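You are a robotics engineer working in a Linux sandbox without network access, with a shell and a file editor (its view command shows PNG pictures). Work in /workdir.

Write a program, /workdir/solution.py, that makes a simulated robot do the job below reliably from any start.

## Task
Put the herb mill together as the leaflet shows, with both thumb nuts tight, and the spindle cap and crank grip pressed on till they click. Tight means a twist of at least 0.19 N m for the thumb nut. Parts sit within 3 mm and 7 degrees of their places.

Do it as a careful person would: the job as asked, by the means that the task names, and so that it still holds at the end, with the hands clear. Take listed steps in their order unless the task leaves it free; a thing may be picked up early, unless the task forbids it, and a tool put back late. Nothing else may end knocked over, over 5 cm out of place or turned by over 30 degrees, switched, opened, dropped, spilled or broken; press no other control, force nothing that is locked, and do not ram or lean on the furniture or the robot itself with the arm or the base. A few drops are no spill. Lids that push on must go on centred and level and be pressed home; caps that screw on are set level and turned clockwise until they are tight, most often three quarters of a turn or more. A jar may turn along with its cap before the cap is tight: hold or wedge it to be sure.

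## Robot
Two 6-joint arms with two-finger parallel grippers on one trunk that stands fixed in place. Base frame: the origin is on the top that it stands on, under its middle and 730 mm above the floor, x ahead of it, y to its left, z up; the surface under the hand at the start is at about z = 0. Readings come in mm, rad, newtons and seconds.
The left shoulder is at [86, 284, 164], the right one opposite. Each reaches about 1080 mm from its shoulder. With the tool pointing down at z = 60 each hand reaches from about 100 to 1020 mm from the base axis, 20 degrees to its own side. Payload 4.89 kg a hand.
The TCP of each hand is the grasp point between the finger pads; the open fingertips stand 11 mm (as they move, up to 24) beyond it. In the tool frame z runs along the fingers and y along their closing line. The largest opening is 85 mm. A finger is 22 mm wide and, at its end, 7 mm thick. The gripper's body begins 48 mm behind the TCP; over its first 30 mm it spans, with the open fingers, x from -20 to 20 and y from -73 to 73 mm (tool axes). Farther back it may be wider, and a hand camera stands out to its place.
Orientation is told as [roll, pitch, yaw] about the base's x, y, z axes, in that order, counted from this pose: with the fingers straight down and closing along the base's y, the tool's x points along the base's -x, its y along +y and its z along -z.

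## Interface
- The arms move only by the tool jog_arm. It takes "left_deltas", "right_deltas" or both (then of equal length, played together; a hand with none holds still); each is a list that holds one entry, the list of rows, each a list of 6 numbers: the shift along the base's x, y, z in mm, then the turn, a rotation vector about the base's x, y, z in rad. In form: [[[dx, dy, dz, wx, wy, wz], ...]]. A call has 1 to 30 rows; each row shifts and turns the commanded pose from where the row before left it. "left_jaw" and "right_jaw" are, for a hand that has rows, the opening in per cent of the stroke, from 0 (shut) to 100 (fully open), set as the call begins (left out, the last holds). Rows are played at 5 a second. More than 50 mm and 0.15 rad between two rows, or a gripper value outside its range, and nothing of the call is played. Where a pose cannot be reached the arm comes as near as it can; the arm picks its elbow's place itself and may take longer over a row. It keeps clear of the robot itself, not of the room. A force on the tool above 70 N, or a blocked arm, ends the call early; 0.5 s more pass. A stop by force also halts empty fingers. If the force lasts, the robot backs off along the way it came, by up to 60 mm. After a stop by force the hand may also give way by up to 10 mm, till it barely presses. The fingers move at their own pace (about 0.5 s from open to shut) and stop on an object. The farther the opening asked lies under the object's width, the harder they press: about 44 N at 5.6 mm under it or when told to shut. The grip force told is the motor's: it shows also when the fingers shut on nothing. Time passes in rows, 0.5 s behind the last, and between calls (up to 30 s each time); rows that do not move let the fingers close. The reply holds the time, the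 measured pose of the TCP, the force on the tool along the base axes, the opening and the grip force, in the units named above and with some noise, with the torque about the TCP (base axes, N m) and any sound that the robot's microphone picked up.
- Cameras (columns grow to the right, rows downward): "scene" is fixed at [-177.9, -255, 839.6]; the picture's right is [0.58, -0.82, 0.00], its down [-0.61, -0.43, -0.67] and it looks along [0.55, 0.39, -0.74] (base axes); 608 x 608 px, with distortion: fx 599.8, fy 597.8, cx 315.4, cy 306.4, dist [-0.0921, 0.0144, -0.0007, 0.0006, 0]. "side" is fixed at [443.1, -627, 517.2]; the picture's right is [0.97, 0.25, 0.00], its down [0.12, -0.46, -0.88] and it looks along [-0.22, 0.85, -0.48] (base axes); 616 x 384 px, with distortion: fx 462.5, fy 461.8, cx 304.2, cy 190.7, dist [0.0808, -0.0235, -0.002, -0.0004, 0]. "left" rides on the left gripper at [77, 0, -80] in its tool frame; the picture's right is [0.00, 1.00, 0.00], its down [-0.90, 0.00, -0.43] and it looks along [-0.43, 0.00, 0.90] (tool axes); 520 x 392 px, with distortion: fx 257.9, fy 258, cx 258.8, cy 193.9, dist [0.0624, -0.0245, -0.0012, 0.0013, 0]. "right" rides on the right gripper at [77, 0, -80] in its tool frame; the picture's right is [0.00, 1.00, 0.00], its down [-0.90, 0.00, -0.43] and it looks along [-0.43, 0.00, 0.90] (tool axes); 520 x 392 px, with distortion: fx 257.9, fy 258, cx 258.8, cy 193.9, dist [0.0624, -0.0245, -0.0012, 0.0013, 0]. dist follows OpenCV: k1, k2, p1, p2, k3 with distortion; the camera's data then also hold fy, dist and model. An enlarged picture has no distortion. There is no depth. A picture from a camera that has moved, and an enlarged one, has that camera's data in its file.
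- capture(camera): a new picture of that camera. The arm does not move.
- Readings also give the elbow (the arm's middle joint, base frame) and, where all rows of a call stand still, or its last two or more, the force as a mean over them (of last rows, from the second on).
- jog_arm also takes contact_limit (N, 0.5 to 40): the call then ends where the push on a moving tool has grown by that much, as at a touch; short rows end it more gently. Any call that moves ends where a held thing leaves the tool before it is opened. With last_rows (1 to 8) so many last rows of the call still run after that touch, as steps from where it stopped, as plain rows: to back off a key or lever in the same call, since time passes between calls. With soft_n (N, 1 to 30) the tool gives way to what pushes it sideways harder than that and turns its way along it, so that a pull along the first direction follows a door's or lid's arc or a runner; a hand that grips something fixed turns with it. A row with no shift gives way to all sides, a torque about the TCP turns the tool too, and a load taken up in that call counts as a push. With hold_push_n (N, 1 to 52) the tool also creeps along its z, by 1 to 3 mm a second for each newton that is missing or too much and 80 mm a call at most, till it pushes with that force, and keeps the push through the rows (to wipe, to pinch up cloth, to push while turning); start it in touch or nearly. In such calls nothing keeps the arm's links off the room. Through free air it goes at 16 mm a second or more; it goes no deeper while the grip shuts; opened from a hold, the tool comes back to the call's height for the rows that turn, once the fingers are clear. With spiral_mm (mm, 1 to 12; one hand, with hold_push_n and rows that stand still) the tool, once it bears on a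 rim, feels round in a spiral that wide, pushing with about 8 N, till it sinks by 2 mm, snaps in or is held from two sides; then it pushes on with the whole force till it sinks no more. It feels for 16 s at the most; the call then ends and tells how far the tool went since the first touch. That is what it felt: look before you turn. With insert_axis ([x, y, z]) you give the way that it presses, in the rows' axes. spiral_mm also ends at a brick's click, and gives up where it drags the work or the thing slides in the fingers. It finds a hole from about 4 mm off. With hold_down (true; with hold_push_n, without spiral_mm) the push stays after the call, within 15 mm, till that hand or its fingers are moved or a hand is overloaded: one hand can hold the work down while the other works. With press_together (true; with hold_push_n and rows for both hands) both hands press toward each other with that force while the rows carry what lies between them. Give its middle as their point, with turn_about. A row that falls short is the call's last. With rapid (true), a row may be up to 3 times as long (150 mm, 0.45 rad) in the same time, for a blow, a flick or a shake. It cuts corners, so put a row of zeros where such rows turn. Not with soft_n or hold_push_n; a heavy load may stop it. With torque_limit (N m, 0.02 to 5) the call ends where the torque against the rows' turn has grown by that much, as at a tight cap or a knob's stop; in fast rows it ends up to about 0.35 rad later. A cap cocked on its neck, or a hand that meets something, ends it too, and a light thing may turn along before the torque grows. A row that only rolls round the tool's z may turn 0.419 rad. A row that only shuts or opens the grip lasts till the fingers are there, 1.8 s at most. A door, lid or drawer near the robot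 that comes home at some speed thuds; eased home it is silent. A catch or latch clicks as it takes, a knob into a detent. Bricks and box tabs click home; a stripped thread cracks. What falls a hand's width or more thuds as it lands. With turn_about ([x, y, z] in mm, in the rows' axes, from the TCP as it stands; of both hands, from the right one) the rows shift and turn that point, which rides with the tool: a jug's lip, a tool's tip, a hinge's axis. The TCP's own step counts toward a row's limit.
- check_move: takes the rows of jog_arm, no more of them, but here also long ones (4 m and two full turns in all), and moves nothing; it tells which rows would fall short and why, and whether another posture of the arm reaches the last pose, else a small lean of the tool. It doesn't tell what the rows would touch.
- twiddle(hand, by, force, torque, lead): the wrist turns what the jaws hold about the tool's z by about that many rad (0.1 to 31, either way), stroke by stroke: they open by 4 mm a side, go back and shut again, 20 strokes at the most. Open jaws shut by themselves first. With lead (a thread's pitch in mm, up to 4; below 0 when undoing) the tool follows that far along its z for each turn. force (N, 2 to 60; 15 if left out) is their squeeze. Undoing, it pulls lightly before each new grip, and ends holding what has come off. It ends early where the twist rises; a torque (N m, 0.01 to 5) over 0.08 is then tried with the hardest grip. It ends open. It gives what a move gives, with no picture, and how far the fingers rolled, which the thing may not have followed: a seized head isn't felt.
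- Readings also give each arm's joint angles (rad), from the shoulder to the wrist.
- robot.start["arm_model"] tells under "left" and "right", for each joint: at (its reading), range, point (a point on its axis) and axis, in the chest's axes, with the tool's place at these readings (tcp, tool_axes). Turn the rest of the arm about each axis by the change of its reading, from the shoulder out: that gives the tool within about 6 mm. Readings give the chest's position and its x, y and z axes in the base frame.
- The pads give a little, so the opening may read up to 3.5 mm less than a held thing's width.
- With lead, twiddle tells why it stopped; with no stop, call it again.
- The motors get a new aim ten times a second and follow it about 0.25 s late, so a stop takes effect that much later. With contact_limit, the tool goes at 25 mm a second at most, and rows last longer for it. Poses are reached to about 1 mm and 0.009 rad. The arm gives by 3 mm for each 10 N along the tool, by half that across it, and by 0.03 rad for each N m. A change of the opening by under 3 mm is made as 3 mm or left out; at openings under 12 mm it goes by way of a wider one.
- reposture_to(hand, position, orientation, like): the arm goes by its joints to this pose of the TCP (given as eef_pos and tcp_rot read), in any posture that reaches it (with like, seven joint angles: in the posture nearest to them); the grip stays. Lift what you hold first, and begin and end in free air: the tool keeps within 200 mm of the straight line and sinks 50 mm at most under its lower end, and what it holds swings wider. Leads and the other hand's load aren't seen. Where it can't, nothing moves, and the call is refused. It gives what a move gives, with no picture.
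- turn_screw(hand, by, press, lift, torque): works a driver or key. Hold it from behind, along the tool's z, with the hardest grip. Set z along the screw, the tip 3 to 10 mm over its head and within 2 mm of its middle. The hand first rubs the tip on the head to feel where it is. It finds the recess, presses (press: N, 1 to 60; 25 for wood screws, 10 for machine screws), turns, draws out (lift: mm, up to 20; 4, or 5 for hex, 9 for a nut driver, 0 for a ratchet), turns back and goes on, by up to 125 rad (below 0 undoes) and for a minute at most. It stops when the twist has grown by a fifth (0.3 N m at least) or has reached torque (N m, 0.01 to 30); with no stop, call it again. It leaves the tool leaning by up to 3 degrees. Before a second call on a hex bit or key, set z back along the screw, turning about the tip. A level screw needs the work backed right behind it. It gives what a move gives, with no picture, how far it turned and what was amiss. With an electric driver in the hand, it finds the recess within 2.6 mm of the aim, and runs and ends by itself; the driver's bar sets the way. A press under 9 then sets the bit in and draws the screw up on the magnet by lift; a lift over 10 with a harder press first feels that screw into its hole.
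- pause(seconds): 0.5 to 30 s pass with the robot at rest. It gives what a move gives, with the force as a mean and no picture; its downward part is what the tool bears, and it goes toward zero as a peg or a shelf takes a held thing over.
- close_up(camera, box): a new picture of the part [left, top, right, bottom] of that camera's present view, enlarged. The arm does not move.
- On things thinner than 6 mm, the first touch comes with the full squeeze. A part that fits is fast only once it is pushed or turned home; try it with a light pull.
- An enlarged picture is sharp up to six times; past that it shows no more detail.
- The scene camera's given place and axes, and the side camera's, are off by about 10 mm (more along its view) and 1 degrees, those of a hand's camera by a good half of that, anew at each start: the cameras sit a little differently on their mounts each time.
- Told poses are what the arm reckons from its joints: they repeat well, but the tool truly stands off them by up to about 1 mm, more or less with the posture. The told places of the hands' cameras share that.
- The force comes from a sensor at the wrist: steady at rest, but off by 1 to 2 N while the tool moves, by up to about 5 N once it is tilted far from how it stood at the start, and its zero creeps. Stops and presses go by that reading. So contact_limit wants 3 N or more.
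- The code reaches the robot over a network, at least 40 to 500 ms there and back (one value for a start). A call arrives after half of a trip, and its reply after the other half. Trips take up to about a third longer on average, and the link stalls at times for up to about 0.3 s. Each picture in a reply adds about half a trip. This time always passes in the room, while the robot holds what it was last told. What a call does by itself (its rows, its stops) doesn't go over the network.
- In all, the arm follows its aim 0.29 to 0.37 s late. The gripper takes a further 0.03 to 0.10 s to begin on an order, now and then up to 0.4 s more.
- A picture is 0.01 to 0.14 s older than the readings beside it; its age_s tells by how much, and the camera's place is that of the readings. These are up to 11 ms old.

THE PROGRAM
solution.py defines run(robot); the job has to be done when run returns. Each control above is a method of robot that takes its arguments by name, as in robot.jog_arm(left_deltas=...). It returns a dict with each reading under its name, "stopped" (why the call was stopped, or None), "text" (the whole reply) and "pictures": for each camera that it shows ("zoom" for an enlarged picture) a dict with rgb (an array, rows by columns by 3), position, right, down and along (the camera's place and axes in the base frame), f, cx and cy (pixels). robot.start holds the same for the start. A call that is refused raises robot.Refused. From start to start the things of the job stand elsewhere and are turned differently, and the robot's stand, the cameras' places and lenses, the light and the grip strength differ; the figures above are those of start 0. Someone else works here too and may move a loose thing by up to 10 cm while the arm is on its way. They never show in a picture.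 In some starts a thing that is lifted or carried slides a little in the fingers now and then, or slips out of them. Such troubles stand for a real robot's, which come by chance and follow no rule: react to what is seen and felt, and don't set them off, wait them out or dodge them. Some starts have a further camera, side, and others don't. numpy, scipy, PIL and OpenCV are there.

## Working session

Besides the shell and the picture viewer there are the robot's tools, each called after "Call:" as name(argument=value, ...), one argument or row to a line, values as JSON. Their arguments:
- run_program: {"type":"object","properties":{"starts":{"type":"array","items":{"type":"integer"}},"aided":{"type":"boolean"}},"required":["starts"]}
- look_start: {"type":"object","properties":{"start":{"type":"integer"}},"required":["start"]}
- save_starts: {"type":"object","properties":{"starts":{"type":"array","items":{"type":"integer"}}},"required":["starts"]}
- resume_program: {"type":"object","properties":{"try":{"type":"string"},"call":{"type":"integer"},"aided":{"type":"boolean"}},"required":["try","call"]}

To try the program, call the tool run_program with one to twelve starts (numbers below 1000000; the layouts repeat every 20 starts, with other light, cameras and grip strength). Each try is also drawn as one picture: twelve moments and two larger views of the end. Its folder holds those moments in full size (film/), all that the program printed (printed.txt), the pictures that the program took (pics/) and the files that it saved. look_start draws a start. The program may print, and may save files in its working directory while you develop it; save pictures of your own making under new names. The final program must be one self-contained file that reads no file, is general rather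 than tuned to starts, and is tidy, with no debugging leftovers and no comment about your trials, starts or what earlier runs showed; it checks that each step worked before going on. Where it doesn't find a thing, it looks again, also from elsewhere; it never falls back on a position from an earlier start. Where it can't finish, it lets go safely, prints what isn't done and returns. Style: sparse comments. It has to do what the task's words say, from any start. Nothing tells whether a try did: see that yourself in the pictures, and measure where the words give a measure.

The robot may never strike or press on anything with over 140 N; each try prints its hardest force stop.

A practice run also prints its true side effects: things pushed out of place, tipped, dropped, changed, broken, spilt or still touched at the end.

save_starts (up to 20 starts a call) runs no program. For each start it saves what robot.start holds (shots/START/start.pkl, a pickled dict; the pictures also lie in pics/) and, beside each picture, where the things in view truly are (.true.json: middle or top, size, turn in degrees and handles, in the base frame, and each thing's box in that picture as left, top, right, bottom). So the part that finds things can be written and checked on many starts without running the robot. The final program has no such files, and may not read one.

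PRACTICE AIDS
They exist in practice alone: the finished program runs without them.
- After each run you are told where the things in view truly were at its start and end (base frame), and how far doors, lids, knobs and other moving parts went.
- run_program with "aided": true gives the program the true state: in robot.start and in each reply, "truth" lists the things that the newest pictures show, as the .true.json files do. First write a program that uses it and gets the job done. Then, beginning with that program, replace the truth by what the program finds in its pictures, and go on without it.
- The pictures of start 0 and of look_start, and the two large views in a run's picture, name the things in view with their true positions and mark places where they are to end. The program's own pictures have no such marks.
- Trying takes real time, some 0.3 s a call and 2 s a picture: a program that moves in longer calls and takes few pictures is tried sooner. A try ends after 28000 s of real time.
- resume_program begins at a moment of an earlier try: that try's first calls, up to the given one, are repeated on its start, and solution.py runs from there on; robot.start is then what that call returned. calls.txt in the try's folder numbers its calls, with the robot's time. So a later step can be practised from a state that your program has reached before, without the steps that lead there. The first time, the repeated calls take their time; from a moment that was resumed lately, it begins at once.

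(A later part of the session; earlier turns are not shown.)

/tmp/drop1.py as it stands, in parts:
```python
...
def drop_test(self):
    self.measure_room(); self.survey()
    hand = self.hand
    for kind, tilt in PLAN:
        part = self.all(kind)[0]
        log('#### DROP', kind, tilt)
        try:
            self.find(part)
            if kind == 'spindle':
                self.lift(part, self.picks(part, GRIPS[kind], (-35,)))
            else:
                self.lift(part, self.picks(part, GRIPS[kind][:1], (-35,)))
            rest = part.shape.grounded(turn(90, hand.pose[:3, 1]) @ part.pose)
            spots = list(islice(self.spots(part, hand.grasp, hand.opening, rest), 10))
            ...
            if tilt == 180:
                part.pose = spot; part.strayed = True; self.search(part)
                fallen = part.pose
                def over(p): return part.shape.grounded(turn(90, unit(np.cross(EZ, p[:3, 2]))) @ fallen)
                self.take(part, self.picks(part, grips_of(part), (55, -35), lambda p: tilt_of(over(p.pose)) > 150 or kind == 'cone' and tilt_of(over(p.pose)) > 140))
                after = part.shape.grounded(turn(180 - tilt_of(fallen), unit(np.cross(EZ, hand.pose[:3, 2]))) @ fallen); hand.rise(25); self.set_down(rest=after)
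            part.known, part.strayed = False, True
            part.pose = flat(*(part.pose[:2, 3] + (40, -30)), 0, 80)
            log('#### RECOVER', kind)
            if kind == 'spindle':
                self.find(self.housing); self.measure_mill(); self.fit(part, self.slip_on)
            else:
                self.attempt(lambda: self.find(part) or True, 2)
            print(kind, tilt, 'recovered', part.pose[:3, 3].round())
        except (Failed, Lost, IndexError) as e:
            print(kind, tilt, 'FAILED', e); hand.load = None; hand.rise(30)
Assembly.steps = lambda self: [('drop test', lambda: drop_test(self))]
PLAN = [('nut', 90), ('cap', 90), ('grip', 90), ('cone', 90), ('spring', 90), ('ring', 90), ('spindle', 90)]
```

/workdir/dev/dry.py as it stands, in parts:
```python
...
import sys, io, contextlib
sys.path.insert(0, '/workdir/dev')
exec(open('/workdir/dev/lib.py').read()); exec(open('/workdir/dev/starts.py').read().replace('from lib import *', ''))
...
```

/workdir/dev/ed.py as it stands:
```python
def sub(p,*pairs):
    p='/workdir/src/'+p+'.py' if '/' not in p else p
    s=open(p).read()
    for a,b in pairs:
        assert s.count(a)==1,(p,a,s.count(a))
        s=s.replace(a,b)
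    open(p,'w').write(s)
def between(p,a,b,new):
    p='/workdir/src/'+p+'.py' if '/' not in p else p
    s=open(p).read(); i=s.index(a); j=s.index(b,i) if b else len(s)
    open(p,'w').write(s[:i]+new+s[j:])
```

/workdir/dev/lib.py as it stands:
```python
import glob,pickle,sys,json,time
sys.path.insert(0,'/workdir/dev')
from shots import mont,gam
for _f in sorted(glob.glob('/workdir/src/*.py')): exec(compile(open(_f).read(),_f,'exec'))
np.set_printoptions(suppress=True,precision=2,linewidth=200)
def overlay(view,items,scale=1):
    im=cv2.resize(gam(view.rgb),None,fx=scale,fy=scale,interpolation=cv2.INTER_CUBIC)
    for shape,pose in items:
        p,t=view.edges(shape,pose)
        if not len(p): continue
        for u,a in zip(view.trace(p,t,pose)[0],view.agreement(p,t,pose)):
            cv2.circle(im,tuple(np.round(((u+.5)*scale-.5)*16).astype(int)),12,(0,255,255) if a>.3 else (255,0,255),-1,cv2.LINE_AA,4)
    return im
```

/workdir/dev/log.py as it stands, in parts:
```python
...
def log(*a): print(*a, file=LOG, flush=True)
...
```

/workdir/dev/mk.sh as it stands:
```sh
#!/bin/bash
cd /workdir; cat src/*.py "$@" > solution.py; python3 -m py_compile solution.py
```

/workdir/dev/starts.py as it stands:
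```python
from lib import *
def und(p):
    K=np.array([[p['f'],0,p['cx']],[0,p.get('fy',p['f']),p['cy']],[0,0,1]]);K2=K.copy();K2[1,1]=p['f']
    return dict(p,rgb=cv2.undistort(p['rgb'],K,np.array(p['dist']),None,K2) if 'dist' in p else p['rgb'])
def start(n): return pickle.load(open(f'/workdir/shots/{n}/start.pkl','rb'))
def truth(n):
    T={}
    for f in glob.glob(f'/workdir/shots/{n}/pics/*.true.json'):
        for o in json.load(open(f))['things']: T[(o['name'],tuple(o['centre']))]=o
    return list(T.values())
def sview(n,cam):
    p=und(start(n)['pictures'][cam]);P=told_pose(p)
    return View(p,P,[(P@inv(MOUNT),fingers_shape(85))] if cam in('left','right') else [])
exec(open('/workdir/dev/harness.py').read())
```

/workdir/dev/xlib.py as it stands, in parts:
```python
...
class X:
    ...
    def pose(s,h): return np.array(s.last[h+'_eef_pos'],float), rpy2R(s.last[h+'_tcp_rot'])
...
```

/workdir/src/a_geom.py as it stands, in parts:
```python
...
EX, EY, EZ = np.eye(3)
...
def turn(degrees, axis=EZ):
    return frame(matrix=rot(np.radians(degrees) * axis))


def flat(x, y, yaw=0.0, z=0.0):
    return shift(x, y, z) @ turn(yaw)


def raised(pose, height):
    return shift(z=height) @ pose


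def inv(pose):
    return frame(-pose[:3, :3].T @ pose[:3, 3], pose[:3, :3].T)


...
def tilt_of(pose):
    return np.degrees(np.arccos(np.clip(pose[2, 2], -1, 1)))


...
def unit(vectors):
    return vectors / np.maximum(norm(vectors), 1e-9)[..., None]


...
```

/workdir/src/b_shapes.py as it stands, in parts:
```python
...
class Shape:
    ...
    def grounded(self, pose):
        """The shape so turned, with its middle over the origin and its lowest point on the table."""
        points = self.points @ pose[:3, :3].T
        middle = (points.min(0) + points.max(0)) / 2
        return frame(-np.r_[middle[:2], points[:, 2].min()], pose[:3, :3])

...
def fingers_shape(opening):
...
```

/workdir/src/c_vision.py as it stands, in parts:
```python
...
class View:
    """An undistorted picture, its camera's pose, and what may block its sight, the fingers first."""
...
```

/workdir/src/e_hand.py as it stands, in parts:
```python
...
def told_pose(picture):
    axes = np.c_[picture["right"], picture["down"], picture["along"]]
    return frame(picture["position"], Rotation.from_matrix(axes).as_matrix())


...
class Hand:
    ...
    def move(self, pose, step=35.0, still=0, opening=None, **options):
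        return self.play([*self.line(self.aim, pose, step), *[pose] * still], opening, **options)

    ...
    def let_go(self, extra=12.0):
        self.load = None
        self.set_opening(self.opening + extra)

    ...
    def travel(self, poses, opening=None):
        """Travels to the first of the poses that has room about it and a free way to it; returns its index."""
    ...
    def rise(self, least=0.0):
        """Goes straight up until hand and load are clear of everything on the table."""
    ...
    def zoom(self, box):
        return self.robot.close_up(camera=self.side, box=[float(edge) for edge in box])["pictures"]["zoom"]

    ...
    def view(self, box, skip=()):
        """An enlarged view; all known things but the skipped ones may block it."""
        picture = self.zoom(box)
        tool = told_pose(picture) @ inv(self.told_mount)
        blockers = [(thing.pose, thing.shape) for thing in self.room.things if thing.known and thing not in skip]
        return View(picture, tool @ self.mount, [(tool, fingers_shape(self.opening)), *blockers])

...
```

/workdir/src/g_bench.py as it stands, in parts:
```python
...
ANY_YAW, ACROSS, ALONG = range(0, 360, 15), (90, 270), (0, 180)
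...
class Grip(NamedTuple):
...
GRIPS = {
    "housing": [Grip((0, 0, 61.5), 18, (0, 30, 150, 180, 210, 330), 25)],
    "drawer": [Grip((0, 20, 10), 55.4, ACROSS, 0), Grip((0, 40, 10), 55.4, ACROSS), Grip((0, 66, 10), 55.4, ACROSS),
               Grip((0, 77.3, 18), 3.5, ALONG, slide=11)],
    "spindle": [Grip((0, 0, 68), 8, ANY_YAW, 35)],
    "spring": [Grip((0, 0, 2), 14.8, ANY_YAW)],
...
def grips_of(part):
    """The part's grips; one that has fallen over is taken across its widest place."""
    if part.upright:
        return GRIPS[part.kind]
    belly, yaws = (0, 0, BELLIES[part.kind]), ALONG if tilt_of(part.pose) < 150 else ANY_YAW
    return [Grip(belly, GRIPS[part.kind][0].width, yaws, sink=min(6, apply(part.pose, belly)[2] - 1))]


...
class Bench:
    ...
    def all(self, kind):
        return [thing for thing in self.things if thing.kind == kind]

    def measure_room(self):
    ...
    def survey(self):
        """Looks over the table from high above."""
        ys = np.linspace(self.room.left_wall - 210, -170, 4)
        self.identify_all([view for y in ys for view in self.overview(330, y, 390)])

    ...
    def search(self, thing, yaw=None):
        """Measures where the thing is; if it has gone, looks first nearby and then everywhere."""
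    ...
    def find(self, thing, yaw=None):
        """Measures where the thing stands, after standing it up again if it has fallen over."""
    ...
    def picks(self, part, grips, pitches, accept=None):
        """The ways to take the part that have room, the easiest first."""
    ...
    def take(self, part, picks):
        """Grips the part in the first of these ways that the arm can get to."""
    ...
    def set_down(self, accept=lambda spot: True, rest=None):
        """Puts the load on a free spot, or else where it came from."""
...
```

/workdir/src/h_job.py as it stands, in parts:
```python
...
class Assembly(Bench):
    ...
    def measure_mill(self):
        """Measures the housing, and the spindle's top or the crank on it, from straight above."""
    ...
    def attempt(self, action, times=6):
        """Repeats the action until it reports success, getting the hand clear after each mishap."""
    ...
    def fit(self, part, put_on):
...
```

```bash
cd /workdir && python3 - <<'E'
import sys; sys.path.insert(0,'/workdir/dev')
from ed import *
sub('e_hand',
('''        picture = self.zoom(box)
        tool = told_pose(picture) @ inv(self.told_mount)
''',''),
('''return View(picture, tool @ self.mount, [(tool, fingers_shape(self.opening)), *blockers])''',
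 '''return View(self.zoom(box), self.pose @ self.mount, [(self.pose, fingers_shape(self.opening)), *blockers])'''))
E
cat > dev/drop.py <<'E'


# ---- dev only: lets parts fall, to exercise the recovery
def drop_test(self):
    self.measure_room(); self.survey()
    hand = self.hand
    for kind, tilt in PLAN:
        part = self.all(kind)[0]
        log('#### DROP', kind, tilt)
        try:
            self.find(part)
            if kind == 'spindle':
                self.take(part, self.picks(part, [Grip((0, 0, 75), 8, ANY_YAW, 55)], (-35, -45))); hand.rise(40)
            else:
                self.take(part, self.picks(part, GRIPS[kind][:1], (-35,))); hand.rise(40)
            rest = part.shape.grounded(turn(90, hand.pose[:3, 1]) @ part.pose)
            for lift in (0, 3, 6, 10):
                spots = list(islice(self.spots(part, hand.grasp, hand.opening, raised(rest, lift)), 10))
                if spots: break
            log('spots', len(spots), lift)
            spot = spots[hand.travel([raised(s, 32) @ inv(hand.grasp) for s in spots])]
            hand.move(raised(spot, 1) @ inv(hand.grasp), 6.0, still=1)
            hand.let_go(); hand.rise(30)
            if tilt == 180:
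                part.pose = spot; part.strayed = True; self.search(part)
                fallen = part.pose
                def over(p): return part.shape.grounded(turn(90, unit(np.cross(EZ, p[:3, 2]))) @ fallen)
                self.take(part, self.picks(part, grips_of(part), (55, -35), lambda p: tilt_of(over(p.pose)) > 150 or kind == 'cone' and tilt_of(over(p.pose)) > 140))
                after = part.shape.grounded(turn(180 - tilt_of(fallen), unit(np.cross(EZ, hand.pose[:3, 2]))) @ fallen); hand.rise(25); self.set_down(rest=after)
            part.known, part.strayed = False, True
            part.pose = flat(*(part.pose[:2, 3] + (40, -30)), 0, 80)
            log('#### RECOVER', kind)
            if kind == 'spindle':
                self.find(self.housing); self.measure_mill(); self.fit(part, self.slip_on)
            else:
                self.attempt(lambda: self.find(part) or True, 2)
            print(kind, tilt, 'recovered', part.pose[:3, 3].round())
        except (Failed, Lost, IndexError) as e:
            print(kind, tilt, 'FAILED', e); hand.load = None; hand.rise(30)
Assembly.steps = lambda self: [('drop test', lambda: drop_test(self))]
E
(cat dev/drop.py; echo "PLAN = [('nut', 90), ('cap', 90), ('grip', 90), ('cone', 90), ('spring', 90), ('spindle', 90)]") > /tmp/drop1.py; dev/mk.sh dev/log.py /tmp/drop1.py
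```

```text
(no output)
```

Call:
run_program(
  starts=[16],
  aided=true,
)

```text
start 16: the program ran to its end; ended at 306 s after 196 calls; force stops 0; side effects: none; picture: runs/039_start16/film.png
truly, at the start (base frame, mm): mill housing middle [386.0, 161.0, 52.0], turned -90.0 degrees; catch drawer middle [236.0, 187.0, 19.0], turned -138.0 degrees; spindle middle [410.0, 289.0, 59.0], turned -77.0 degrees; burr spring middle [178.0, 45.0, 6.0], turned -15.0 degrees; cone burr middle [376.0, 381.0, 10.0], turned -162.0 degrees; ring burr middle [304.0, 379.0, 15.0], turned -53.0 degrees; hopper middle [379.0, 10.0, 21.0], turned -19.0 degrees; crank middle [100.0, 61.0, 10.0], turned 118.0 degrees; thumb nut middle [153.0, -22.0, 11.0], turned -44.0 degrees; thumb nut middle [209.0, -25.0, 11.0], turned 112.0 degrees; spindle cap middle [168.0, -133.0, 8.0], turned 12.0 degrees; crank grip middle [395.0, -117.0, 16.0], turned 121.0 degrees; leaflet middle [625.0, 50.0, 133.0], turned -89.0 degrees; spindle stand middle [410.0, 289.0, 15.0], turned -77.0 degrees; cornflower tea packet middle [460.0, -222.0, 10.0], turned -90.0 degrees; marigold tea packet middle [360.0, -222.0, 10.0], turned -90.0 degrees
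truly, at the end (base frame, mm): mill housing middle [386.0, 161.0, 52.0], turned -90.0 degrees; catch drawer middle [236.0, 187.0, 19.0], turned -138.0 degrees; spindle middle [410.0, 289.0, 59.0], turned -77.0 degrees; burr spring middle [178.0, 45.0, 6.0], turned -15.0 degrees; cone burr middle [376.0, 381.0, 10.0], turned -162.0 degrees; ring burr middle [304.0, 379.0, 15.0], turned -53.0 degrees; hopper middle [379.0, 10.0, 21.0], turned -19.0 degrees; crank middle [100.0, 61.0, 10.0], turned 118.0 degrees; thumb nut middle [153.0, -22.0, 11.0], turned -44.0 degrees; thumb nut middle [231.0, -10.0, 11.0], turned -180.0 degrees; spindle cap middle [228.0, -102.0, 10.0], turned 56.0 degrees; crank grip middle [395.0, -117.0, 16.0], turned 121.0 degrees; cream mailer left wall top middle [327.0, -335.0, 2.0], turned to 0.0 degrees (shut 90.0, open 0.0); cream mailer left inner wall middle [327.0, -303.0, 2.0], turned to 0.0 degrees (shut 90.0, open 0.0); cream mailer left outer wall middle [327.0, -368.0, 2.0], turned to -0.0 degrees (shut 90.0, open 0.0); cream mailer left back ear middle [411.0, -375.0, 2.0], turned to 0.0 degrees (shut 90.0, open 0.0)
truly, parts that move: cream mailer back wall turns from 90 (shut) to 0 (open) degrees: -0 at the start, -0 to -0 on the way, -0 at the end; cream mailer left back ear turns from 90 (shut) to 0 (open) degrees: 0 at the start, 0 to 0 on the way, 0 at the end; cream mailer lid turns from 90 (shut) to 0 (open) degrees: -0 at the start, -0 to -0 on the way, -0 at the end; cream mailer left inner wall turns from 90 (shut) to 0 (open) degrees: 0 at the start, 0 to 0 on the way, 0 at the end; cream mailer left wall top turns from 90 (shut) to 0 (open) degrees: 0 at the start, 0 to 0 on the way, 0 at the end; cream mailer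 left outer wall turns from 90 (shut) to 0 (open) degrees: -0 at the start, -0 to -0 on the way, -0 at the end
nut 90 recovered [230. -10.   0.]
Stopped while drop test: attempt to get argmax of an empty sequence. Not done: drop test
```

```bash
cd /workdir && sed -n '/#### DROP nut/,$p' runs/039_start16/log.txt | cut -c1-210 | head -150
```

```text
#### DROP nut 90
#44 t71 follow<travel<go_and_see l [210.2 -99.1  81.6] [ -0.   0. -90.] w85.2 g0 F[0. 0. 0.]  left_jaw=100 
#45 t72 go_and_see<inspect<see l [210.2 -99.1  81.7] [ -0.   0. -90.] w85.2 g0 F[-0.  0.  0.]   
   fit20 inspect<see nut q0.57 d[-0.2 -0.7  0.   0.   0.   0. ] at [208.7 -25.6   0. ] yaw 0.0
#48 t76 follow<take<drop_test l [216.5 -18.7  57.4] [   0.  -35. -135.] w41.2 g0 F[-0.  1. -0.]  left_jaw=47.9 
   fit21 take<drop_test nut q0.67 d[-0.4 -0.6  0.   0.   0.   0. ] at [208.3 -26.2   0. ] yaw 0.0
#50 t79 take<drop_test<run l [216.3 -18.7  27.5] [   0.  -35. -135.] w41.2 g0 F[ 0.  1. -0.]  contact_limit=7 
#51 t80 settle<take<drop_test l [216.3 -18.7  27.6] [   0.  -35. -135.] w41.2 g0 F[ 0.  2. -0.]   
#52 t82 settle<take<drop_test l [216.3 -18.7  27.6] [   0.  -35. -135.] w41.2 g0 F[0. 2. 0.]   
#53 t83 settle<take<drop_test l [216.3 -18.7  27.6] [   0.  -35. -135.] w41.2 g0 F[-0.  1. -0.]   
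#54 t84 set_opening<take<drop_test l [216.6 -18.2  27.6] [   0.  -35. -135.] w24.8 g45 F[0. 1. 0.]  left_jaw=0 
#55 t86 rise<drop_test<run l [216.1 -17.9  67.6] [   0.  -35. -135.] w24.8 g45 F[-0.  1. -1.]   
      TRUTH nut [209.0, -25.0, 51.0] yaw 112.0 tilt 1 z [40.0, 62.0]
spots 10 0
#57 t92 follow<travel<drop_test l [239.2 -50.7  56.1] [ -0.  55. -45.] w24.8 g45 F[-2. -0. -2.]   
      TRUTH nut [228.0, -39.0, 45.0] yaw -136.0 tilt 90 z [29.0, 62.0]
#58 t95 drop_test<run<run l [239.4 -50.6  24.4] [ -0.  55. -45.] w24.8 g45 F[-2. -0. -2.]   
      TRUTH nut [228.0, -39.0, 14.0] yaw -136.0 tilt 90 z [-3.0, 30.0]
#59 t96 set_opening<let_go<drop_test l [239.4 -50.7  24.4] [ -0.  55. -45.] w36.4 g0 F[-2.  0. -1.]  left_jaw=43.3 
      TRUTH nut [232.0, -35.0, 12.0] yaw -136.0 tilt 90 z [-6.0, 30.0]
#60 t98 rise<drop_test<run l [239.  -50.5  54.5] [ -0.  55. -45.] w36.4 g0 F[-2. -0. -2.]   
#### RECOVER nut
#62 t102 follow<travel<overview l [260.  -95.5 196.6] [ -0.  25. -90.] w85.2 g0 F[-1. -1. -1.]  left_jaw=100 
#63 t103 overview<search<find l [260.  -95.5 196.5] [ -0.  25. -90.] w85.2 g0 F[-1. -1. -1.]   
   candidates nut fit22 0.51@234,-37 0.39@346,-160 0.27@259,-72 0.22@256,131
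#69 t108 follow<travel<go_and_see l [ 234.3 -111.9   93.6] [  0.   0. -90.] w85.2 g0 F[ 0. -0.  0.]  left_jaw=100 
#70 t109 go_and_see<inspect<identify l [ 234.3 -111.8   93.6] [  0.   0. -90.] w85.2 g0 F[ 0. -0.  0.]   
   fit23 fallen nut 0.67@224,-27,t90,y-46 0.67@224,-27,t90,y-46 0.52@245,-49,t90,y134 0.52@245,-48,t90,y134
   fit24 inspect<identify cap q0.22 d[ 3.3 -3.2  0.   0.   0.   0. ] at [235.4 -38.    0. ] yaw 0.0
   fit25 inspect<identify cone q0.15 d[1.8 2.1 0.  0.  0.  7.3] at [233.9 -32.7   0. ] yaw 7.3
#73 t113 follow<travel<go_and_see l [ 234.5 -110.8   98. ] [  0.   0. -90.] w85.2 g0 F[ 0. -0. -0.]  left_jaw=100 
#74 t114 go_and_see<inspect<see l [ 234.5 -110.8   97.9] [  0.   0. -90.] w85.2 g0 F[-0. -0. -0.]   
   fit26 fallen nut 0.66@224,-27,t90,y-46 0.65@224,-27,t90,y-46 0.52@245,-49,t90,y134 0.51@245,-49,t90,y134
== stand_up nut
#77 t120 follow<take<stand_up l [243.2 -45.9  58.9] [ -0.  45. -46.] w41.2 g0 F[-2. -1. -1.]  left_jaw=47.9 
   fit27 take<stand_up nut q0.75 d[ 0.  -0.2 -0.   0.   0.   0. ] at [224.3 -27.   12.3] yaw -45.7
#79 t123 take<stand_up<find l [243.2 -46.3  27.8] [ -0.  45. -46.] w41.2 g0 F[-2. -0. -1.]  contact_limit=7 
#80 t124 settle<take<stand_up l [243.2 -46.3  27.9] [ -0.  45. -46.] w41.2 g0 F[-2. -0. -1.]   
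#81 t126 settle<take<stand_up l [243.2 -46.3  27.9] [ -0.  45. -46.] w41.2 g0 F[-2. -0. -1.]   
#82 t127 settle<take<stand_up l [243.2 -46.3  27.9] [ -0.  45. -45.] w41.2 g0 F[-2.  0. -1.]   
#83 t129 set_opening<take<stand_up l [243.2 -46.3  27.9] [ -0.  45. -45.] w24.0 g45 F[-2. -0. -1.]  left_jaw=0 
#84 t130 rise<stand_up<find l [243.  -46.1  52.9] [ -0.  45. -45.] w24.0 g44 F[-2. -0. -3.]   
      TRUTH nut [232.0, -34.0, 37.0] yaw -136.0 tilt 90 z [19.0, 54.0]
== set_down 
#86 t135 follow<travel<set_down l [218.4   1.5  58.6] [  0. -45. -46.] w24.0 g45 F[2. 1. 2.]   
      TRUTH nut [230.0, -10.0, 42.0] yaw -180.0 tilt 1 z [31.0, 53.0]
#87 t138 set_down<stand_up<find l [218.7   1.3  27.9] [  0. -45. -46.] w24.0 g45 F[2. 0. 3.]  contact_limit=4 stopped in row 12 (left hand): TOUCH
      TRUTH nut [230.0, -10.0, 11.0] yaw -180.0 tilt 1 z [0.0, 22.0]
#88 t140 set_opening<let_go<set_down l [218.7   1.3  27.9] [  0. -45. -46.] w36.4 g0 F[2. 0. 3.]  left_jaw=42.4 
#89 t142 rise<set_down<stand_up l [218.6   1.2  57.8] [  0. -45. -46.] w36.4 g0 F[2. 0. 2.]   
#91 t145 follow<travel<go_and_see l [283.6 -61.7  93.2] [ -0.  -0. -45.] w84.8 g0 F[-0.  0. -0.]  left_jaw=100 
#92 t146 go_and_see<inspect<see l [283.5 -61.7  93.2] [  0.  -0. -45.] w84.8 g0 F[-1.  0. -0.]   
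   fit28 fallen nut 0.70@230,-10,t0,y0 0.34@236,-6,t90,y-139 0.29@220,-17,t90,y35 0.29@234,-6,t90,y-130
#### DROP cap 90
#95 t150 follow<travel<go_and_see l [ 241.7 -137.7   71.1] [ 0. -0. -6.] w84.8 g0 F[-0.  1. -0.]  left_jaw=100 
#96 t152 go_and_see<inspect<see l [ 241.8 -137.6   71.2] [ 0. -0. -6.] w84.8 g0 F[ 0.  1. -0.]   
   fit29 inspect<see cap q0.84 d[ 0.3 -0.1  0.   0.   0.   0. ] at [ 167.5 -133.     0. ] yaw 0.0
#99 t158 follow<take<drop_test l [ 174.6 -125.7   50.8] [   0.  -35. -135.] w36.0 g0 F[ 0.  1. -0.]  left_jaw=42.4 
   fit30 take<drop_test cap q0.90 d[-0.5 -0.5  0.   0.   0.   0. ] at [ 167.  -133.5    0. ] yaw 0.0
#101 t160 take<drop_test<run l [ 174.9 -124.6   26.9] [   0.  -35. -135.] w36.0 g0 F[0. 1. 0.]  contact_limit=7 
#102 t162 settle<take<drop_test l [ 174.8 -124.6   27. ] [   0.  -35. -135.] w36.0 g0 F[0. 1. 0.]   
#103 t163 settle<take<drop_test l [ 174.5 -125.9   26.9] [   0.  -35. -135.] w36.0 g0 F[-0.  1.  0.]   
#104 t164 settle<take<drop_test l [ 174.5 -125.9   27. ] [   0.  -35. -135.] w36.0 g0 F[-0.  2.  0.]   
#105 t166 set_opening<take<drop_test l [ 174.7 -125.8   27.1] [   0.  -35. -135.] w19.6 g45 F[-1.  1.  3.]  left_jaw=0 
#106 t168 rise<drop_test<run l [ 174.6 -125.2   66.4] [   0.  -35. -135.] w19.6 g44 F[-0.  1. -1.]   
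      TRUTH cap [168.0, -132.0, 47.0] yaw 12.0 tilt 0 z [40.0, 55.0]
spots 10 0
#108 t175 follow<travel<drop_test l [221.  -99.4  51.7] [-0. 55.  0.] w19.6 g45 F[-2.  1. -1.]   
      TRUTH cap [203.0, -99.0, 41.0] yaw 90.0 tilt 90 z [28.0, 55.0]
#109 t176 follow<travel<drop_test l [220.9 -99.4  51.7] [-0. 55.  0.] w19.6 g45 F[-2.  1. -1.]   
#110 t178 drop_test<run<run l [220.9 -99.4  23. ] [ 0. 55.  0.] w19.6 g45 F[-3.  3. 11.]   
      TRUTH cap [202.0, -99.0, 13.0] yaw 90.0 tilt 90 z [-1.0, 27.0]
#111 t181 set_opening<let_go<drop_test l [220.9 -99.4  23. ] [ 0. 55.  0.] w31.6 g0 F[-1.  1. -1.]  left_jaw=37.2 
      TRUTH cap [221.0, -98.0, 8.0] yaw 32.0 tilt 180 z [0.0, 15.0]
#112 t182 rise<drop_test<run l [220.7 -99.3  50.7] [-0. 55.  0.] w31.6 g0 F[-1.  1. -2.]   
#### RECOVER cap
#114 t187 follow<travel<overview l [ 234.7 -162.8  196. ] [  0.  25. -90.] w85.2 g0 F[-1. -0. -1.]  left_jaw=100 
#115 t189 overview<search<find l [ 234.7 -162.7  195.9] [ -0.  25. -90.] w85.2 g0 F[-1. -0. -1.]   
   candidates cap fit31 0.81@221,-98 0.35@321,-257 0.28@68,15 0.00@385,45
#121 t194 follow<travel<go_and_see l [ 246.4 -167.2   83.6] [ -0.  -0. -70.] w85.2 g0 F[0. 0. 1.]  left_jaw=100 
#122 t195 go_and_see<inspect<see l [ 246.4 -167.2   83.5] [ -0.  -0. -70.] w85.2 g0 F[0. 0. 0.]   
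   fit32 fallen cap 0.89@221,-99,t180,y0 0.37@220,-99,t0,y0 0.22@215,-98,t90,y-5 0.22@217,-95,t90,y-36
== stand_up cap
#125 t200 follow<take<stand_up l [217.1 -88.6  49.9] [  0. -35. -75.] w36.4 g0 F[1. 1. 2.]  left_jaw=42.4 
   fit33 take<stand_up cap q0.74 d[-0.5 -0.8  0.   0.   0.   0. ] at [221.2 -99.5  15. ] yaw 0.0
#127 t202 take<stand_up<find l [217.2 -88.2  25.6] [  0. -35. -75.] w36.4 g0 F[1. 1. 3.]  contact_limit=7 stopped in row 5 (left hand): TOUCH
#128 t204 settle<take<stand_up l [217.2 -88.2  25.6] [  0. -35. -75.] w36.4 g0 F[1. 1. 2.]   
#129 t205 settle<take<stand_up l [217.2 -88.2  25.6] [  0. -35. -75.] w36.4 g0 F[1. 1. 2.]   
#130 t206 settle<take<stand_up l [217.2 -88.2  25.5] [  0. -35. -75.] w36.4 g0 F[1. 1. 5.]   
#131 t208 set_opening<take<stand_up l [216.9 -87.9  26.6] [  0. -35. -75.] w19.9 g44 F[0. 2. 8.]  left_jaw=0 
      TRUTH cap [220.0, -98.0, 10.0] yaw 35.0 tilt 175 z [1.0, 18.0]
#132 t210 rise<stand_up<find l [217.7 -88.1  49.9] [  0. -35. -75.] w19.9 g44 F[1. 1. 1.]   
      TRUTH cap [221.0, -98.0, 33.0] yaw 35.0 tilt 175 z [25.0, 42.0]
== set_down 
#134 t215 follow<travel<set_down l [ 247.  -109.1   53.4] [  0.  55. -30.] w19.9 g44 F[-2.  0. -2.]   
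      TRUTH cap [233.0, -101.0, 42.0] yaw 56.0 tilt 90 z [29.0, 55.0]
#135 t218 set_down<stand_up<find l [ 246.1 -109.    23.2] [  0.  55. -30.] w19.9 g45 F[-2.  0. -0.]  contact_limit=4 stopped in row 12 (left hand): TOUCH
      TRUTH cap [233.0, -101.0, 12.0] yaw 56.0 tilt 90 z [-1.0, 25.0]
#136 t220 set_opening<let_go<set_down l [ 246.1 -109.    23.2] [  0.  55. -30.] w31.6 g0 F[-2.  0. -1.]  left_jaw=37.5 
      TRUTH cap [235.0, -100.0, 10.0] yaw 57.0 tilt 90 z [-2.0, 22.0]
#137 t222 rise<set_down<stand_up l [ 246.4 -108.8   53.7] [  0.  55. -30.] w31.6 g0 F[-2.  0. -2.]   
#139 t225 follow<travel<go_and_see l [ 296.7 -136.7   90.6] [ -0.   0. -30.] w85.2 g0 F[-0.  0.  0.]  left_jaw=100 
#140 t226 go_and_see<inspect<see l [ 296.7 -136.6   90.5] [ -0.   0. -30.] w85.2 g0 F[-0.  0.  0.]   
   fit34 fallen cap 0.62@241,-105,t90,y147 0.49@231,-98,t90,y-33 0.31@239,-97,t90,y-123 0.29@236,-101,t0,y0
== stand_up cap
#143 t231 follow<take<stand_up l [ 235.  -100.2   56.2] [ -0.   0. -33.] w36.4 g0 F[ 0. -0.  0.]  left_jaw=42.4 
   fit35 take<stand_up cap q0.81 d[ 0.  -0.4 -0.2  0.   0.  -0. ] at [ 241.1 -104.3   10. ] yaw 147.2
#145 t234 take<stand_up<find l [ 235.5 -100.9   28.5] [ -0.   0. -33.] w36.4 g0 F[-0.  0.  1.]  contact_limit=7 
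#146 t235 settle<take<stand_up l [ 235.5 -100.8   28.5] [ -0.   0. -33.] w36.4 g0 F[-0.  0.  1.]   
#147 t236 settle<take<stand_up l [ 235.5 -100.8   28.5] [ -0.   0. -33.] w36.4 g0 F[-0. -0.  1.]   
#148 t238 settle<take<stand_up l [ 235.5 -100.8   28.5] [ -0.   0. -33.] w36.4 g0 F[-0. -0.  1.]   
#149 t239 set_opening<take<stand_up l [ 235.3 -100.8   28.4] [  0.  -0. -33.] w19.6 g45 F[-0. -0.  0.]  left_jaw=0 
#150 t241 rise<stand_up<find l [ 234.8 -100.3   53.1] [  0.  -0. -33.] w19.6 g45 F[-1.  0. -1.]   
      TRUTH cap [235.0, -99.0, 35.0] yaw 57.0 tilt 90 z [23.0, 47.0]
== set_down 
#152 t243 follow<travel<set_down l [229.8 -99.4  60.1] [  0.  -0. -33.] w19.6 g45 F[-0. -0. -0.]   
      TRUTH cap [230.0, -99.0, 42.0] yaw 57.0 tilt 90 z [31.0, 54.0]
#153 t247 set_down<stand_up<find l [229.8 -99.6  27.8] [  0.  -0. -33.] w19.6 g45 F[ 0. -0.  1.]  contact_limit=4 stopped in row 12 (left hand): TOUCH
      TRUTH cap [230.0, -99.0, 10.0] yaw 57.0 tilt 90 z [-2.0, 22.0]
#154 t248 set_opening<let_go<set_down l [229.8 -99.6  27.8] [  0.  -0. -33.] w31.6 g0 F[0. 0. 1.]  left_jaw=37.2 
#155 t250 rise<set_down<stand_up l [229.8 -99.5  57.8] [  0.  -0. -33.] w31.6 g0 F[-0.  0.  0.]   
#157 t252 follow<travel<go_and_see l [ 293.  -139.2   90.3] [  0.  -0. -33.] w85.2 g0 F[-1.  0.  0.]  left_jaw=100 
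#158 t253 go_and_see<inspect<see l [ 293.  -139.2   90.3] [  0.  -0. -33.] w85.2 g0 F[-1.  0. -0.]   
   fit36 fallen cap 0.63@235,-103,t90,y147 0.39@225,-97,t90,y-33 0.31@233,-95,t90,y-119 0.27@227,-105,t90,y53
== stand_up cap
#161 t259 follow<take<stand_up l [ 229.5 -100.    56.1] [  0.  -0. -33.] w35.5 g0 F[ 0. -0.  0.]  left_jaw=42.4 
   fit37 take<stand_up cap q0.82 d[ 0.   0.1 -0.5 -0.   0.   0. ] at [ 235.7 -103.5   10. ] yaw 147.0
#163 t261 take<stand_up<find l [229.2 -99.7  28. ] [  0.  -0. -33.] w35.5 g0 F[-0.  0.  0.]  contact_limit=7 
#164 t263 set_opening<take<stand_up l [229.2 -99.7  27.9] [  0.  -0. -33.] w19.6 g45 F[-0.  0.  0.]  left_jaw=0 
#165 t264 rise<stand_up<find l [228.9 -99.4  53.2] [  0.  -0. -33.] w19.6 g45 F[-0.  0. -0.]   
      TRUTH cap [229.0, -99.0, 36.0] yaw 57.0 tilt 90 z [25.0, 47.0]
== set_down 
#167 t267 follow<travel<set_down l [229.2 -99.7  59.9] [  0.  -0. -33.] w19.6 g45 F[-0.  0. -0.]   
#168 t270 set_down<stand_up<find l [229.1 -99.8  27.3] [  0.  -0. -33.] w19.6 g45 F[-0.  0.  2.]  contact_limit=4 stopped in row 12 (left hand): TOUCH
#169 t272 set_opening<let_go<set_down l [229.1 -99.8  27.2] [  0.  -0. -33.] w31.6 g0 F[-0.  0.  1.]  left_jaw=37.2 
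      TRUTH cap [228.0, -102.0, 10.0] yaw 56.0 tilt 85 z [-4.0, 23.0]
#170 t274 rise<set_down<stand_up l [229.4 -99.7  57.3] [  0.  -0. -33.] w31.6 g0 F[-0.  0. -0.]   
#172 t276 follow<travel<go_and_see l [ 292.6 -140.    90.2] [  0.  -0. -33.] w85.2 g0 F[-0.  0. -0.]  left_jaw=100 
#173 t277 go_and_see<inspect<see l [ 292.5 -140.    90.2] [  0.  -0. -33.] w85.2 g0 F[-0.  0. -0.]   
   fit38 fallen cap 0.45@235,-107,t90,y148 0.32@225,-100,t90,y-33 0.28@228,-102,t0,y0 0.27@229,-103,t180,y0
#176 t283 follow<travel<overview l [ 230.  -134.6  196.7] [  0.  25. -90.] w85.2 g0 F[-1. -1. -1.]  left_jaw=100 
#177 t284 overview<search<find l [ 230.  -134.6  196.7] [  0.  25. -90.] w85.2 g0 F[-1. -0. -1.]   
   candidates cap fit39 0.65@230,-104 0.36@309,-207 0.34@323,-259 0.30@66,18
#183 t289 follow<travel<go_and_see l [ 256.4 -173.8   84.4] [ -0.   0. -70.] w85.2 g0 F[0. 0. 0.]  left_jaw=100 
#184 t290 go_and_see<inspect<identify l [ 256.4 -173.8   84.4] [ -0.   0. -70.] w85.2 g0 F[-0.  0.  0.]   
   fit40 fallen cap 0.50@235,-107,t90,y148 0.42@225,-100,t90,y-32 0.31@227,-102,t0,y0 0.26@230,-104,t180,y0
   fit41 inspect<identify nut q0.17 d[2.5 2.  0.  0.  0.  0. ] at [ 230.8 -100.7    0. ] yaw 0.0
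   fit42 inspect<identify cone q0.11 d[ 0.6  1.5  0.   0.   0.  13. ] at [ 228.9 -101.3    0. ] yaw 13.0
#187 t295 follow<travel<go_and_see l [ 335.6 -277.2   84.1] [  0.   0. -70.] w85.2 g0 F[-0.  0. -0.]  left_jaw=100 
#188 t296 go_and_see<inspect<identify l [ 335.5 -277.2   84.1] [  0.   0. -70.] w85.2 g0 F[ 0.  0. -0.]   
```

```bash
cd /workdir && sed -n '/#187 /,$p' runs/039_start16/log.txt | cut -c1-210 | head -50; cat dev/dry.py | head -120
```

```text
#187 t295 follow<travel<go_and_see l [ 335.6 -277.2   84.1] [  0.   0. -70.] w85.2 g0 F[-0.  0. -0.]  left_jaw=100 
#188 t296 go_and_see<inspect<identify l [ 335.5 -277.2   84.1] [  0.   0. -70.] w85.2 g0 F[ 0.  0. -0.]   
   fit43 fallen cap 0.14@310,-215,t90,y10 0.12@318,-216,t90,y105 0.12@304,-204,t90,y-103 0.11@299,-217,t90,y67
   fit44 inspect<identify nut q0.05 d[-2.1 -1.4  0.   0.   0.   0. ] at [ 315.1 -214.8    0. ] yaw 0.0
   fit45 inspect<identify cone q0.08 d[-1.2 -2.1  0.   0.   0.  -2.7] at [ 316.  -215.5    0. ] yaw -2.7
#191 t300 follow<travel<go_and_see l [ 349.1 -328.5   84.3] [  0.   0. -70.] w85.2 g0 F[-0.  0.  0.]  left_jaw=100 
#192 t302 go_and_see<inspect<identify l [ 349.2 -328.4   84.3] [  0.   0. -70.] w85.2 g0 F[-0.  0.  0.]   
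== stand_clear 
#194 t304 rise<stand_clear<run l [ 349.2 -328.4   84.3] [  0.   0. -70.] w85.2 g0 F[-0.  0.  0.]   
#196 t306 follow<travel<stand_clear l [ 349.4 -328.3  144. ] [  0.   0. -70.] w85.2 g0 F[-0.  0. -0.]   
real 294 cpu 55
"""dry run with perfect vision and a kinematic robot: python3 dev/dry.py [-v] n..."""
import sys, io, contextlib
sys.path.insert(0, '/workdir/dev')
exec(open('/workdir/dev/lib.py').read()); exec(open('/workdir/dev/starts.py').read().replace('from lib import *', ''))
import traceback
VERB = '-v' in sys.argv
def scatter(room, rng):
    D = pickle.load(open('/workdir/dev/kinds.pkl', 'rb'))
    old = room.things; room.things = [t for t in old if t.kind == 'packet']
    order = ['housing', 'stand', 'drawer', 'hopper', 'crank', 'ring', 'cone', 'grip', 'nut', 'cap', 'spring']
    for t in sorted([t for t in old if t.kind in order], key=lambda t: order.index(t.kind)):
        for k in range(5000):
            x, y, wall = D[t.kind][rng.integers(len(D[t.kind]))][:3]
            t.pose = flat(*rng.normal((x, y - wall + room.left_wall), 35), rng.uniform(-180, 180)); b = placed(t.pose, t.shape.balls); d = norm(b[:, :2] - (60, 420)) - b[:, 3]
            if (room.thing_gaps(b) > (10 if t.kind == 'hopper' else 22) and room.fixed_gaps(b) > (55 if t.kind in ('drawer', 'cone', 'spring') else 23) and d.min() > dict(housing=145, drawer=85).get(t.kind, 120) and norm(t.pose[:2, 3] - (60, 420)) < 800
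                and (room.left_wall - b[:, 1] - b[:, 3]).min() > 55 and norm(t.pose[:2, 3]) > (175 if t.kind == 'housing' else 95) and norm(b[:, :2] - (60, -420)).min() > 120 and t.pose[0, 3] < room.far_wall - 100): break
        room.things.append(t)
        if t.kind == 'stand': room.things.append(Thing('spindle', raised(t.pose, 4)))
class Dry:
    class Refused(Exception): pass
    def __init__(s, n):
        seed = n; n = n % 20; s.start = start(n); T = truth(n); s.room = room_from_truth(T); s.r = {k: v for k, v in s.start.items() if k not in ('pictures', 'arm_model')}
        s.r['text'] = ''; s.r['stopped'] = None; s.held = None; s.calls = 0; s.notes = []; s.worst = (99, '')
        s.P = {h: frame(s.r[h + '_eef_pos'], Rotation.from_euler('xyz', s.r[h + '_tcp_rot']).as_matrix() @ DOWN) for h in ('left', 'right')}
        s.home = {id(t): t.pose.copy() for t in s.room.things}; s.tw = 0
        if not any(t.kind == 'stand' for t in s.room.things): s.room.things.append(Thing('stand', raised(s.one('spindle').pose, -4)))
        for o in T:
            if 'packet' in o['name']: s.room.things.append(Thing('packet', flat(*o['centre'][:2], 0)))
        if seed >= 20: scatter(s.room, np.random.default_rng(seed))
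    def one(s, k): return [t for t in s.room.things if t.kind == k][0]
    def jog_arm(s, **k):
        r = s.r = dict(s.r); s.calls += 1; r['text'] = ''; r['stopped'] = None
        for h in ('left', 'right'):
            if h + '_deltas' not in k: continue
            rows = k[h + '_deltas'][0]; assert 1 <= len(rows) <= 30
            if h + '_jaw' in k:
                w = k[h + '_jaw'] * .85
                if callers(2, 1) == 'pinch' and w == 0: w = 35.5
                elif w == 0 and h == 'left' and not s.held:
                    tip = apply(s.P[h], (0, 0, 20))
                    c = [(norm(apply(t.pose, g.point) - tip), i, g) for i, t in enumerate(s.room.things) for g in GRIPS.get(t.kind, ())]
                    d, i, g = min(c)
                    if s.room.things[i].kind == 'nut' and callers(2, 2) == 'set_opening<regrip': w = g.width
                    elif d < 18: s.held = s.room.things[i]; s.g = inv(s.P[h]) @ s.held.pose; w = g.width
                elif s.held and h == 'left' and w > r['left_gripper_width']:
                    t = s.held; s.held = None; H = s.one('housing').pose; loc = (inv(H) @ t.pose)[:3, 3]
                    if t.kind != 'housing' and loc[2] > 6:
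                        x, y, z = SEATS[t.kind].place
                        t.pose = t.pose.copy(); t.pose[2, 3] = z
                        if t.kind == 'drawer': t.pose = H @ shift(x, y, z)
                    else: t.pose = flat(*t.pose[:2, 3], yaw_of(t.pose))
                r[h + '_gripper_width'] = w
            for w in np.array(rows):
                assert norm(w[:3]) <= 50 and norm(w[3:]) <= .15, w
                s.P[h] = frame(s.P[h][:3, 3] + w[:3], rot(w[3:]) @ s.P[h][:3, :3])
                if s.held and h == 'left': s.held.pose = s.P[h] @ s.g
            r[h + '_eef_pos'] = list(s.P[h][:3, 3]); r[h + '_tcp_rot'] = list(Rotation.from_matrix(s.P[h][:3, :3] @ DOWN).as_euler('xyz'))
            r['clock'] = round(r['clock'] + len(rows) * .2 + .9, 1)
            if 'hold_push_n' in k or callers(2, 1) == 'pinch' and k.get('left_jaw') == 0:
                r['text'] = 'heard: snap'
                if callers(2, 1) == 'pinch':
                    t = s.P[h][:3, 2]; s.notes.append(f"PINCH lean{tilt_of(s.P[h] @ FLIP):.0f} head{wrap(np.degrees(np.arctan2(-t[1], -t[0])) - yaw_of(s.one('crank').pose)):.0f}")
                elif s.held and s.held.kind == 'grip': s.notes.append('NOPINCH')
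            if 'torque_limit' in k: r['stopped'] = 'torque'
            r['left_moment'] = [0, 0, .35 * (callers(2, 1) == 'tighten')]
            if VERB: print('   ', s.calls, callers(), s.P[h][:3, 3], np.degrees(r[h + '_tcp_rot']).round(), r[h + '_gripper_width'])
        return r
    def check_move(s, **k): return dict(text='every row is in reach')
    def twiddle(s, **k):
        s.tw += 1; return dict(s.r, stopped='the twist at the wrist rose to the torque asked for')
    def pause(s, **k): return s.r
    def close_up(s, camera, box):
        C = s.P[camera] @ shift(77, 0, -80) @ turn(-25.51, EY) @ turn(90); z = 520 / (box[2] - box[0])
        return dict(s.r, text='', pictures=dict(zoom=dict(rgb=IMG, position=C[:3, 3], right=C[:3, 0], down=C[:3, 1], along=C[:3, 2], f=258 * z, cx=(258.8 - box[0]) * z, cy=(193.9 - box[1]) * z)))
IMG = np.zeros((392, 520, 3), np.uint8)
def callers(n=2, k=4):
    out = []; f = sys._getframe(n)
    while f and len(out) < k:
        if f.f_code.co_name not in ('play', 'move', '<lambda>', '<genexpr>', '<listcomp>', 'wrapped', 'once', 'attempt', 'zoom', 'view'): out.append(f.f_code.co_name)
        f = f.f_back
    return '<'.join(out)
NAMES = {id(v): k for k, v in SHAPES.items()}
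def _vinit(self, picture, pose, blockers=()):
    self.rgb, self.pose, self.blockers = picture["rgb"], pose, list(blockers)
    self.focal, self.centre = picture["f"], np.array([picture["cx"], picture["cy"]]); self.size = np.array(self.rgb.shape[1::-1])
View.__init__ = _vinit
def locate(shape, views, guess, spans, sigmas=None, axes=None):
    kind = NAMES.get(id(shape))
    if kind is None: return guess, 1.0
    t = min([t for t in R.room.things if t.kind == kind], key=lambda t: norm((t.pose - guess)[:3, 3]))
    if norm((t.pose - guess)[:3, 3]) > max(spans[:3]) * 1.5 + 3: return guess, 0.1
    pose = t.pose.copy()
    per = SYMMETRY.get(kind)
    d = yaw_of(guess) - yaw_of(pose)
    pose = pose @ turn(d - (wrap(d, per) if per else 0))
    n = sum(len(v.edges(shape, pose)[0]) for v in views)
    if n < 40: R.notes.append(f'few({n}):{callers(2,1)}:{kind}')
    return pose, 0.85
def candidates(kind, views, low, high, is_free):
    return [(flat(*t.pose[:2, 3], yaw_of(t.pose)), 0.95) for t in R.room.things if t.kind == kind and is_free(t.pose[:2, 3])]
def table_ends(view): return R.room.far_wall - 6, R.room.left_wall - 6
def find_leaflet(views, far): return R.room.leaflet, 1.0
def traced(cls, *names):
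    for name in names:
        def make(f, name):
            def wrapped(self, *a, **k):
                kind = getattr(a[0], 'kind', '') if a else ''
                if VERB: print('==', name, kind)
                t = time.process_time(); r = f(self, *a, **k); t = time.process_time() - t
                if name == 'bring_out': R.notes.append(f'out:{kind}>{a[0].pose[0,3]:.0f},{a[0].pose[1,3]:.0f}')
                if name == 'choose_site' and np.abs(r - self.housing.pose).max() > .3: R.notes.append(f'site{six(inv(self.housing.pose) @ r)[[0,1,5]].round()}')
                if name == 'take' and tilt_of(self.hand.pose @ FLIP) > 1: R.notes.append(f'pitch:{kind}:{tilt_of(self.hand.pose @ FLIP):.0f}')
                if t > 8: R.notes.append(f'slow:{name}:{kind}:{t:.0f}')
                return r
            return wrapped
        setattr(cls, name, make(getattr(cls, name), name))
traced(Assembly, 'choose_site', 'bring_out', 'slide_housing', 'set_down', 'take')
if __name__ == '__main__':
    for n in [int(a) for a in sys.argv[1:] if a != '-v']:
        R = Dry(n); t = time.process_time(); print('---', n)
```

```bash
cd /workdir && sed -n 120,140p dev/dry.py; cat dev/starts.py; grep -n "def grounded" -B2 -A8 src/b_shapes.py; grep -n '^SHAPES' -A22 src/b_shapes.py
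```

```text
        R = Dry(n); t = time.process_time(); print('---', n)
        try: run(R)
        except Exception: traceback.print_exc(limit=-4)
        print(f'   clock {R.r["clock"]:.0f} calls {R.calls} cpu {time.process_time() - t:.0f}', ' '.join(R.notes), flush=True)
from lib import *
def und(p):
    K=np.array([[p['f'],0,p['cx']],[0,p.get('fy',p['f']),p['cy']],[0,0,1]]);K2=K.copy();K2[1,1]=p['f']
    return dict(p,rgb=cv2.undistort(p['rgb'],K,np.array(p['dist']),None,K2) if 'dist' in p else p['rgb'])
def start(n): return pickle.load(open(f'/workdir/shots/{n}/start.pkl','rb'))
def truth(n):
    T={}
    for f in glob.glob(f'/workdir/shots/{n}/pics/*.true.json'):
        for o in json.load(open(f))['things']: T[(o['name'],tuple(o['centre']))]=o
    return list(T.values())
def sview(n,cam):
    p=und(start(n)['pictures'][cam]);P=told_pose(p)
    return View(p,P,[(P@inv(MOUNT),fingers_shape(85))] if cam in('left','right') else [])
exec(open('/workdir/dev/harness.py').read())
80-        return edges.points[seen], edges.tangents[seen]
81-
82:    def grounded(self, pose):
83-        """The shape so turned, with its middle over the origin and its lowest point on the table."""
84-        points = self.points @ pose[:3, :3].T
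85-        middle = (points.min(0) + points.max(0)) / 2
86-        return frame(-np.r_[middle[:2], points[:, 2].min()], pose[:3, :3])
87-
88-    @cached_property
89-    def height(self):
90-        return max(block[2] + block[5] for block in self.blocks)
223:SHAPES = {
224-    "housing": housing_shape(),
225-    "drawer": drawer_shape(),
226-    "stand": stand_shape(),
227-    "packet": Shape(2.5).rectangle(21, -35, 35, 20).rectangle(21, -35, 35, 0).box((-21, 21), (-35, 35), (0, 20)),
228-    "mill": Shape().box((-80, 80), (-80, 55), (0, 66)).box((-85, 85), (-30, 30), (66, 173)),
229-    "way": Shape().box((-46, 46), (-165, -45), (0, 60)),
230-    "mount": Shape().lathe([(52, 0), (52, 45), (38, 46), (38, 92)]).box((-115, 72), (-28, 28), (90, 114)),
231-    "spindle": spindle_shape(),
232-    "spring": turned([(7.4, 1), (7.4, 11)], [(7.4, 10.5), (5.4, 10.5), (7.4, 1)], 1.0),
233-    "cone": cone_shape(),
234-    "ring": turned([(25, 0), (25, 30)], [(25, 30), (19.45, 30), (25, 0)], 2.0),
235-    "hopper": hopper_shape(),
236-    "nut": turned([(7.8, 0), (7.8, 7.5), (12.3, 7.9), (12.3, 22)],
237-                  [(12.3, 22), (3.45, 22), (12.3, 7.9), (7.8, 0), (3.45, 0)], 1.2),
238-    "crank": crank_shape(),
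239-    "cap": turned([(10, 0), (10, 12), (7, 15)], [(5.5, 0), (10, 0), (10, 12), (7, 15)], 1.2),
240-    "grip": turned([(9, 0), (13, 16), (13, 25), (11, 29), (6, 31)], [(9, 0), (13, 16), (13, 25), (11, 29)]),
241-}
242-
243-
```

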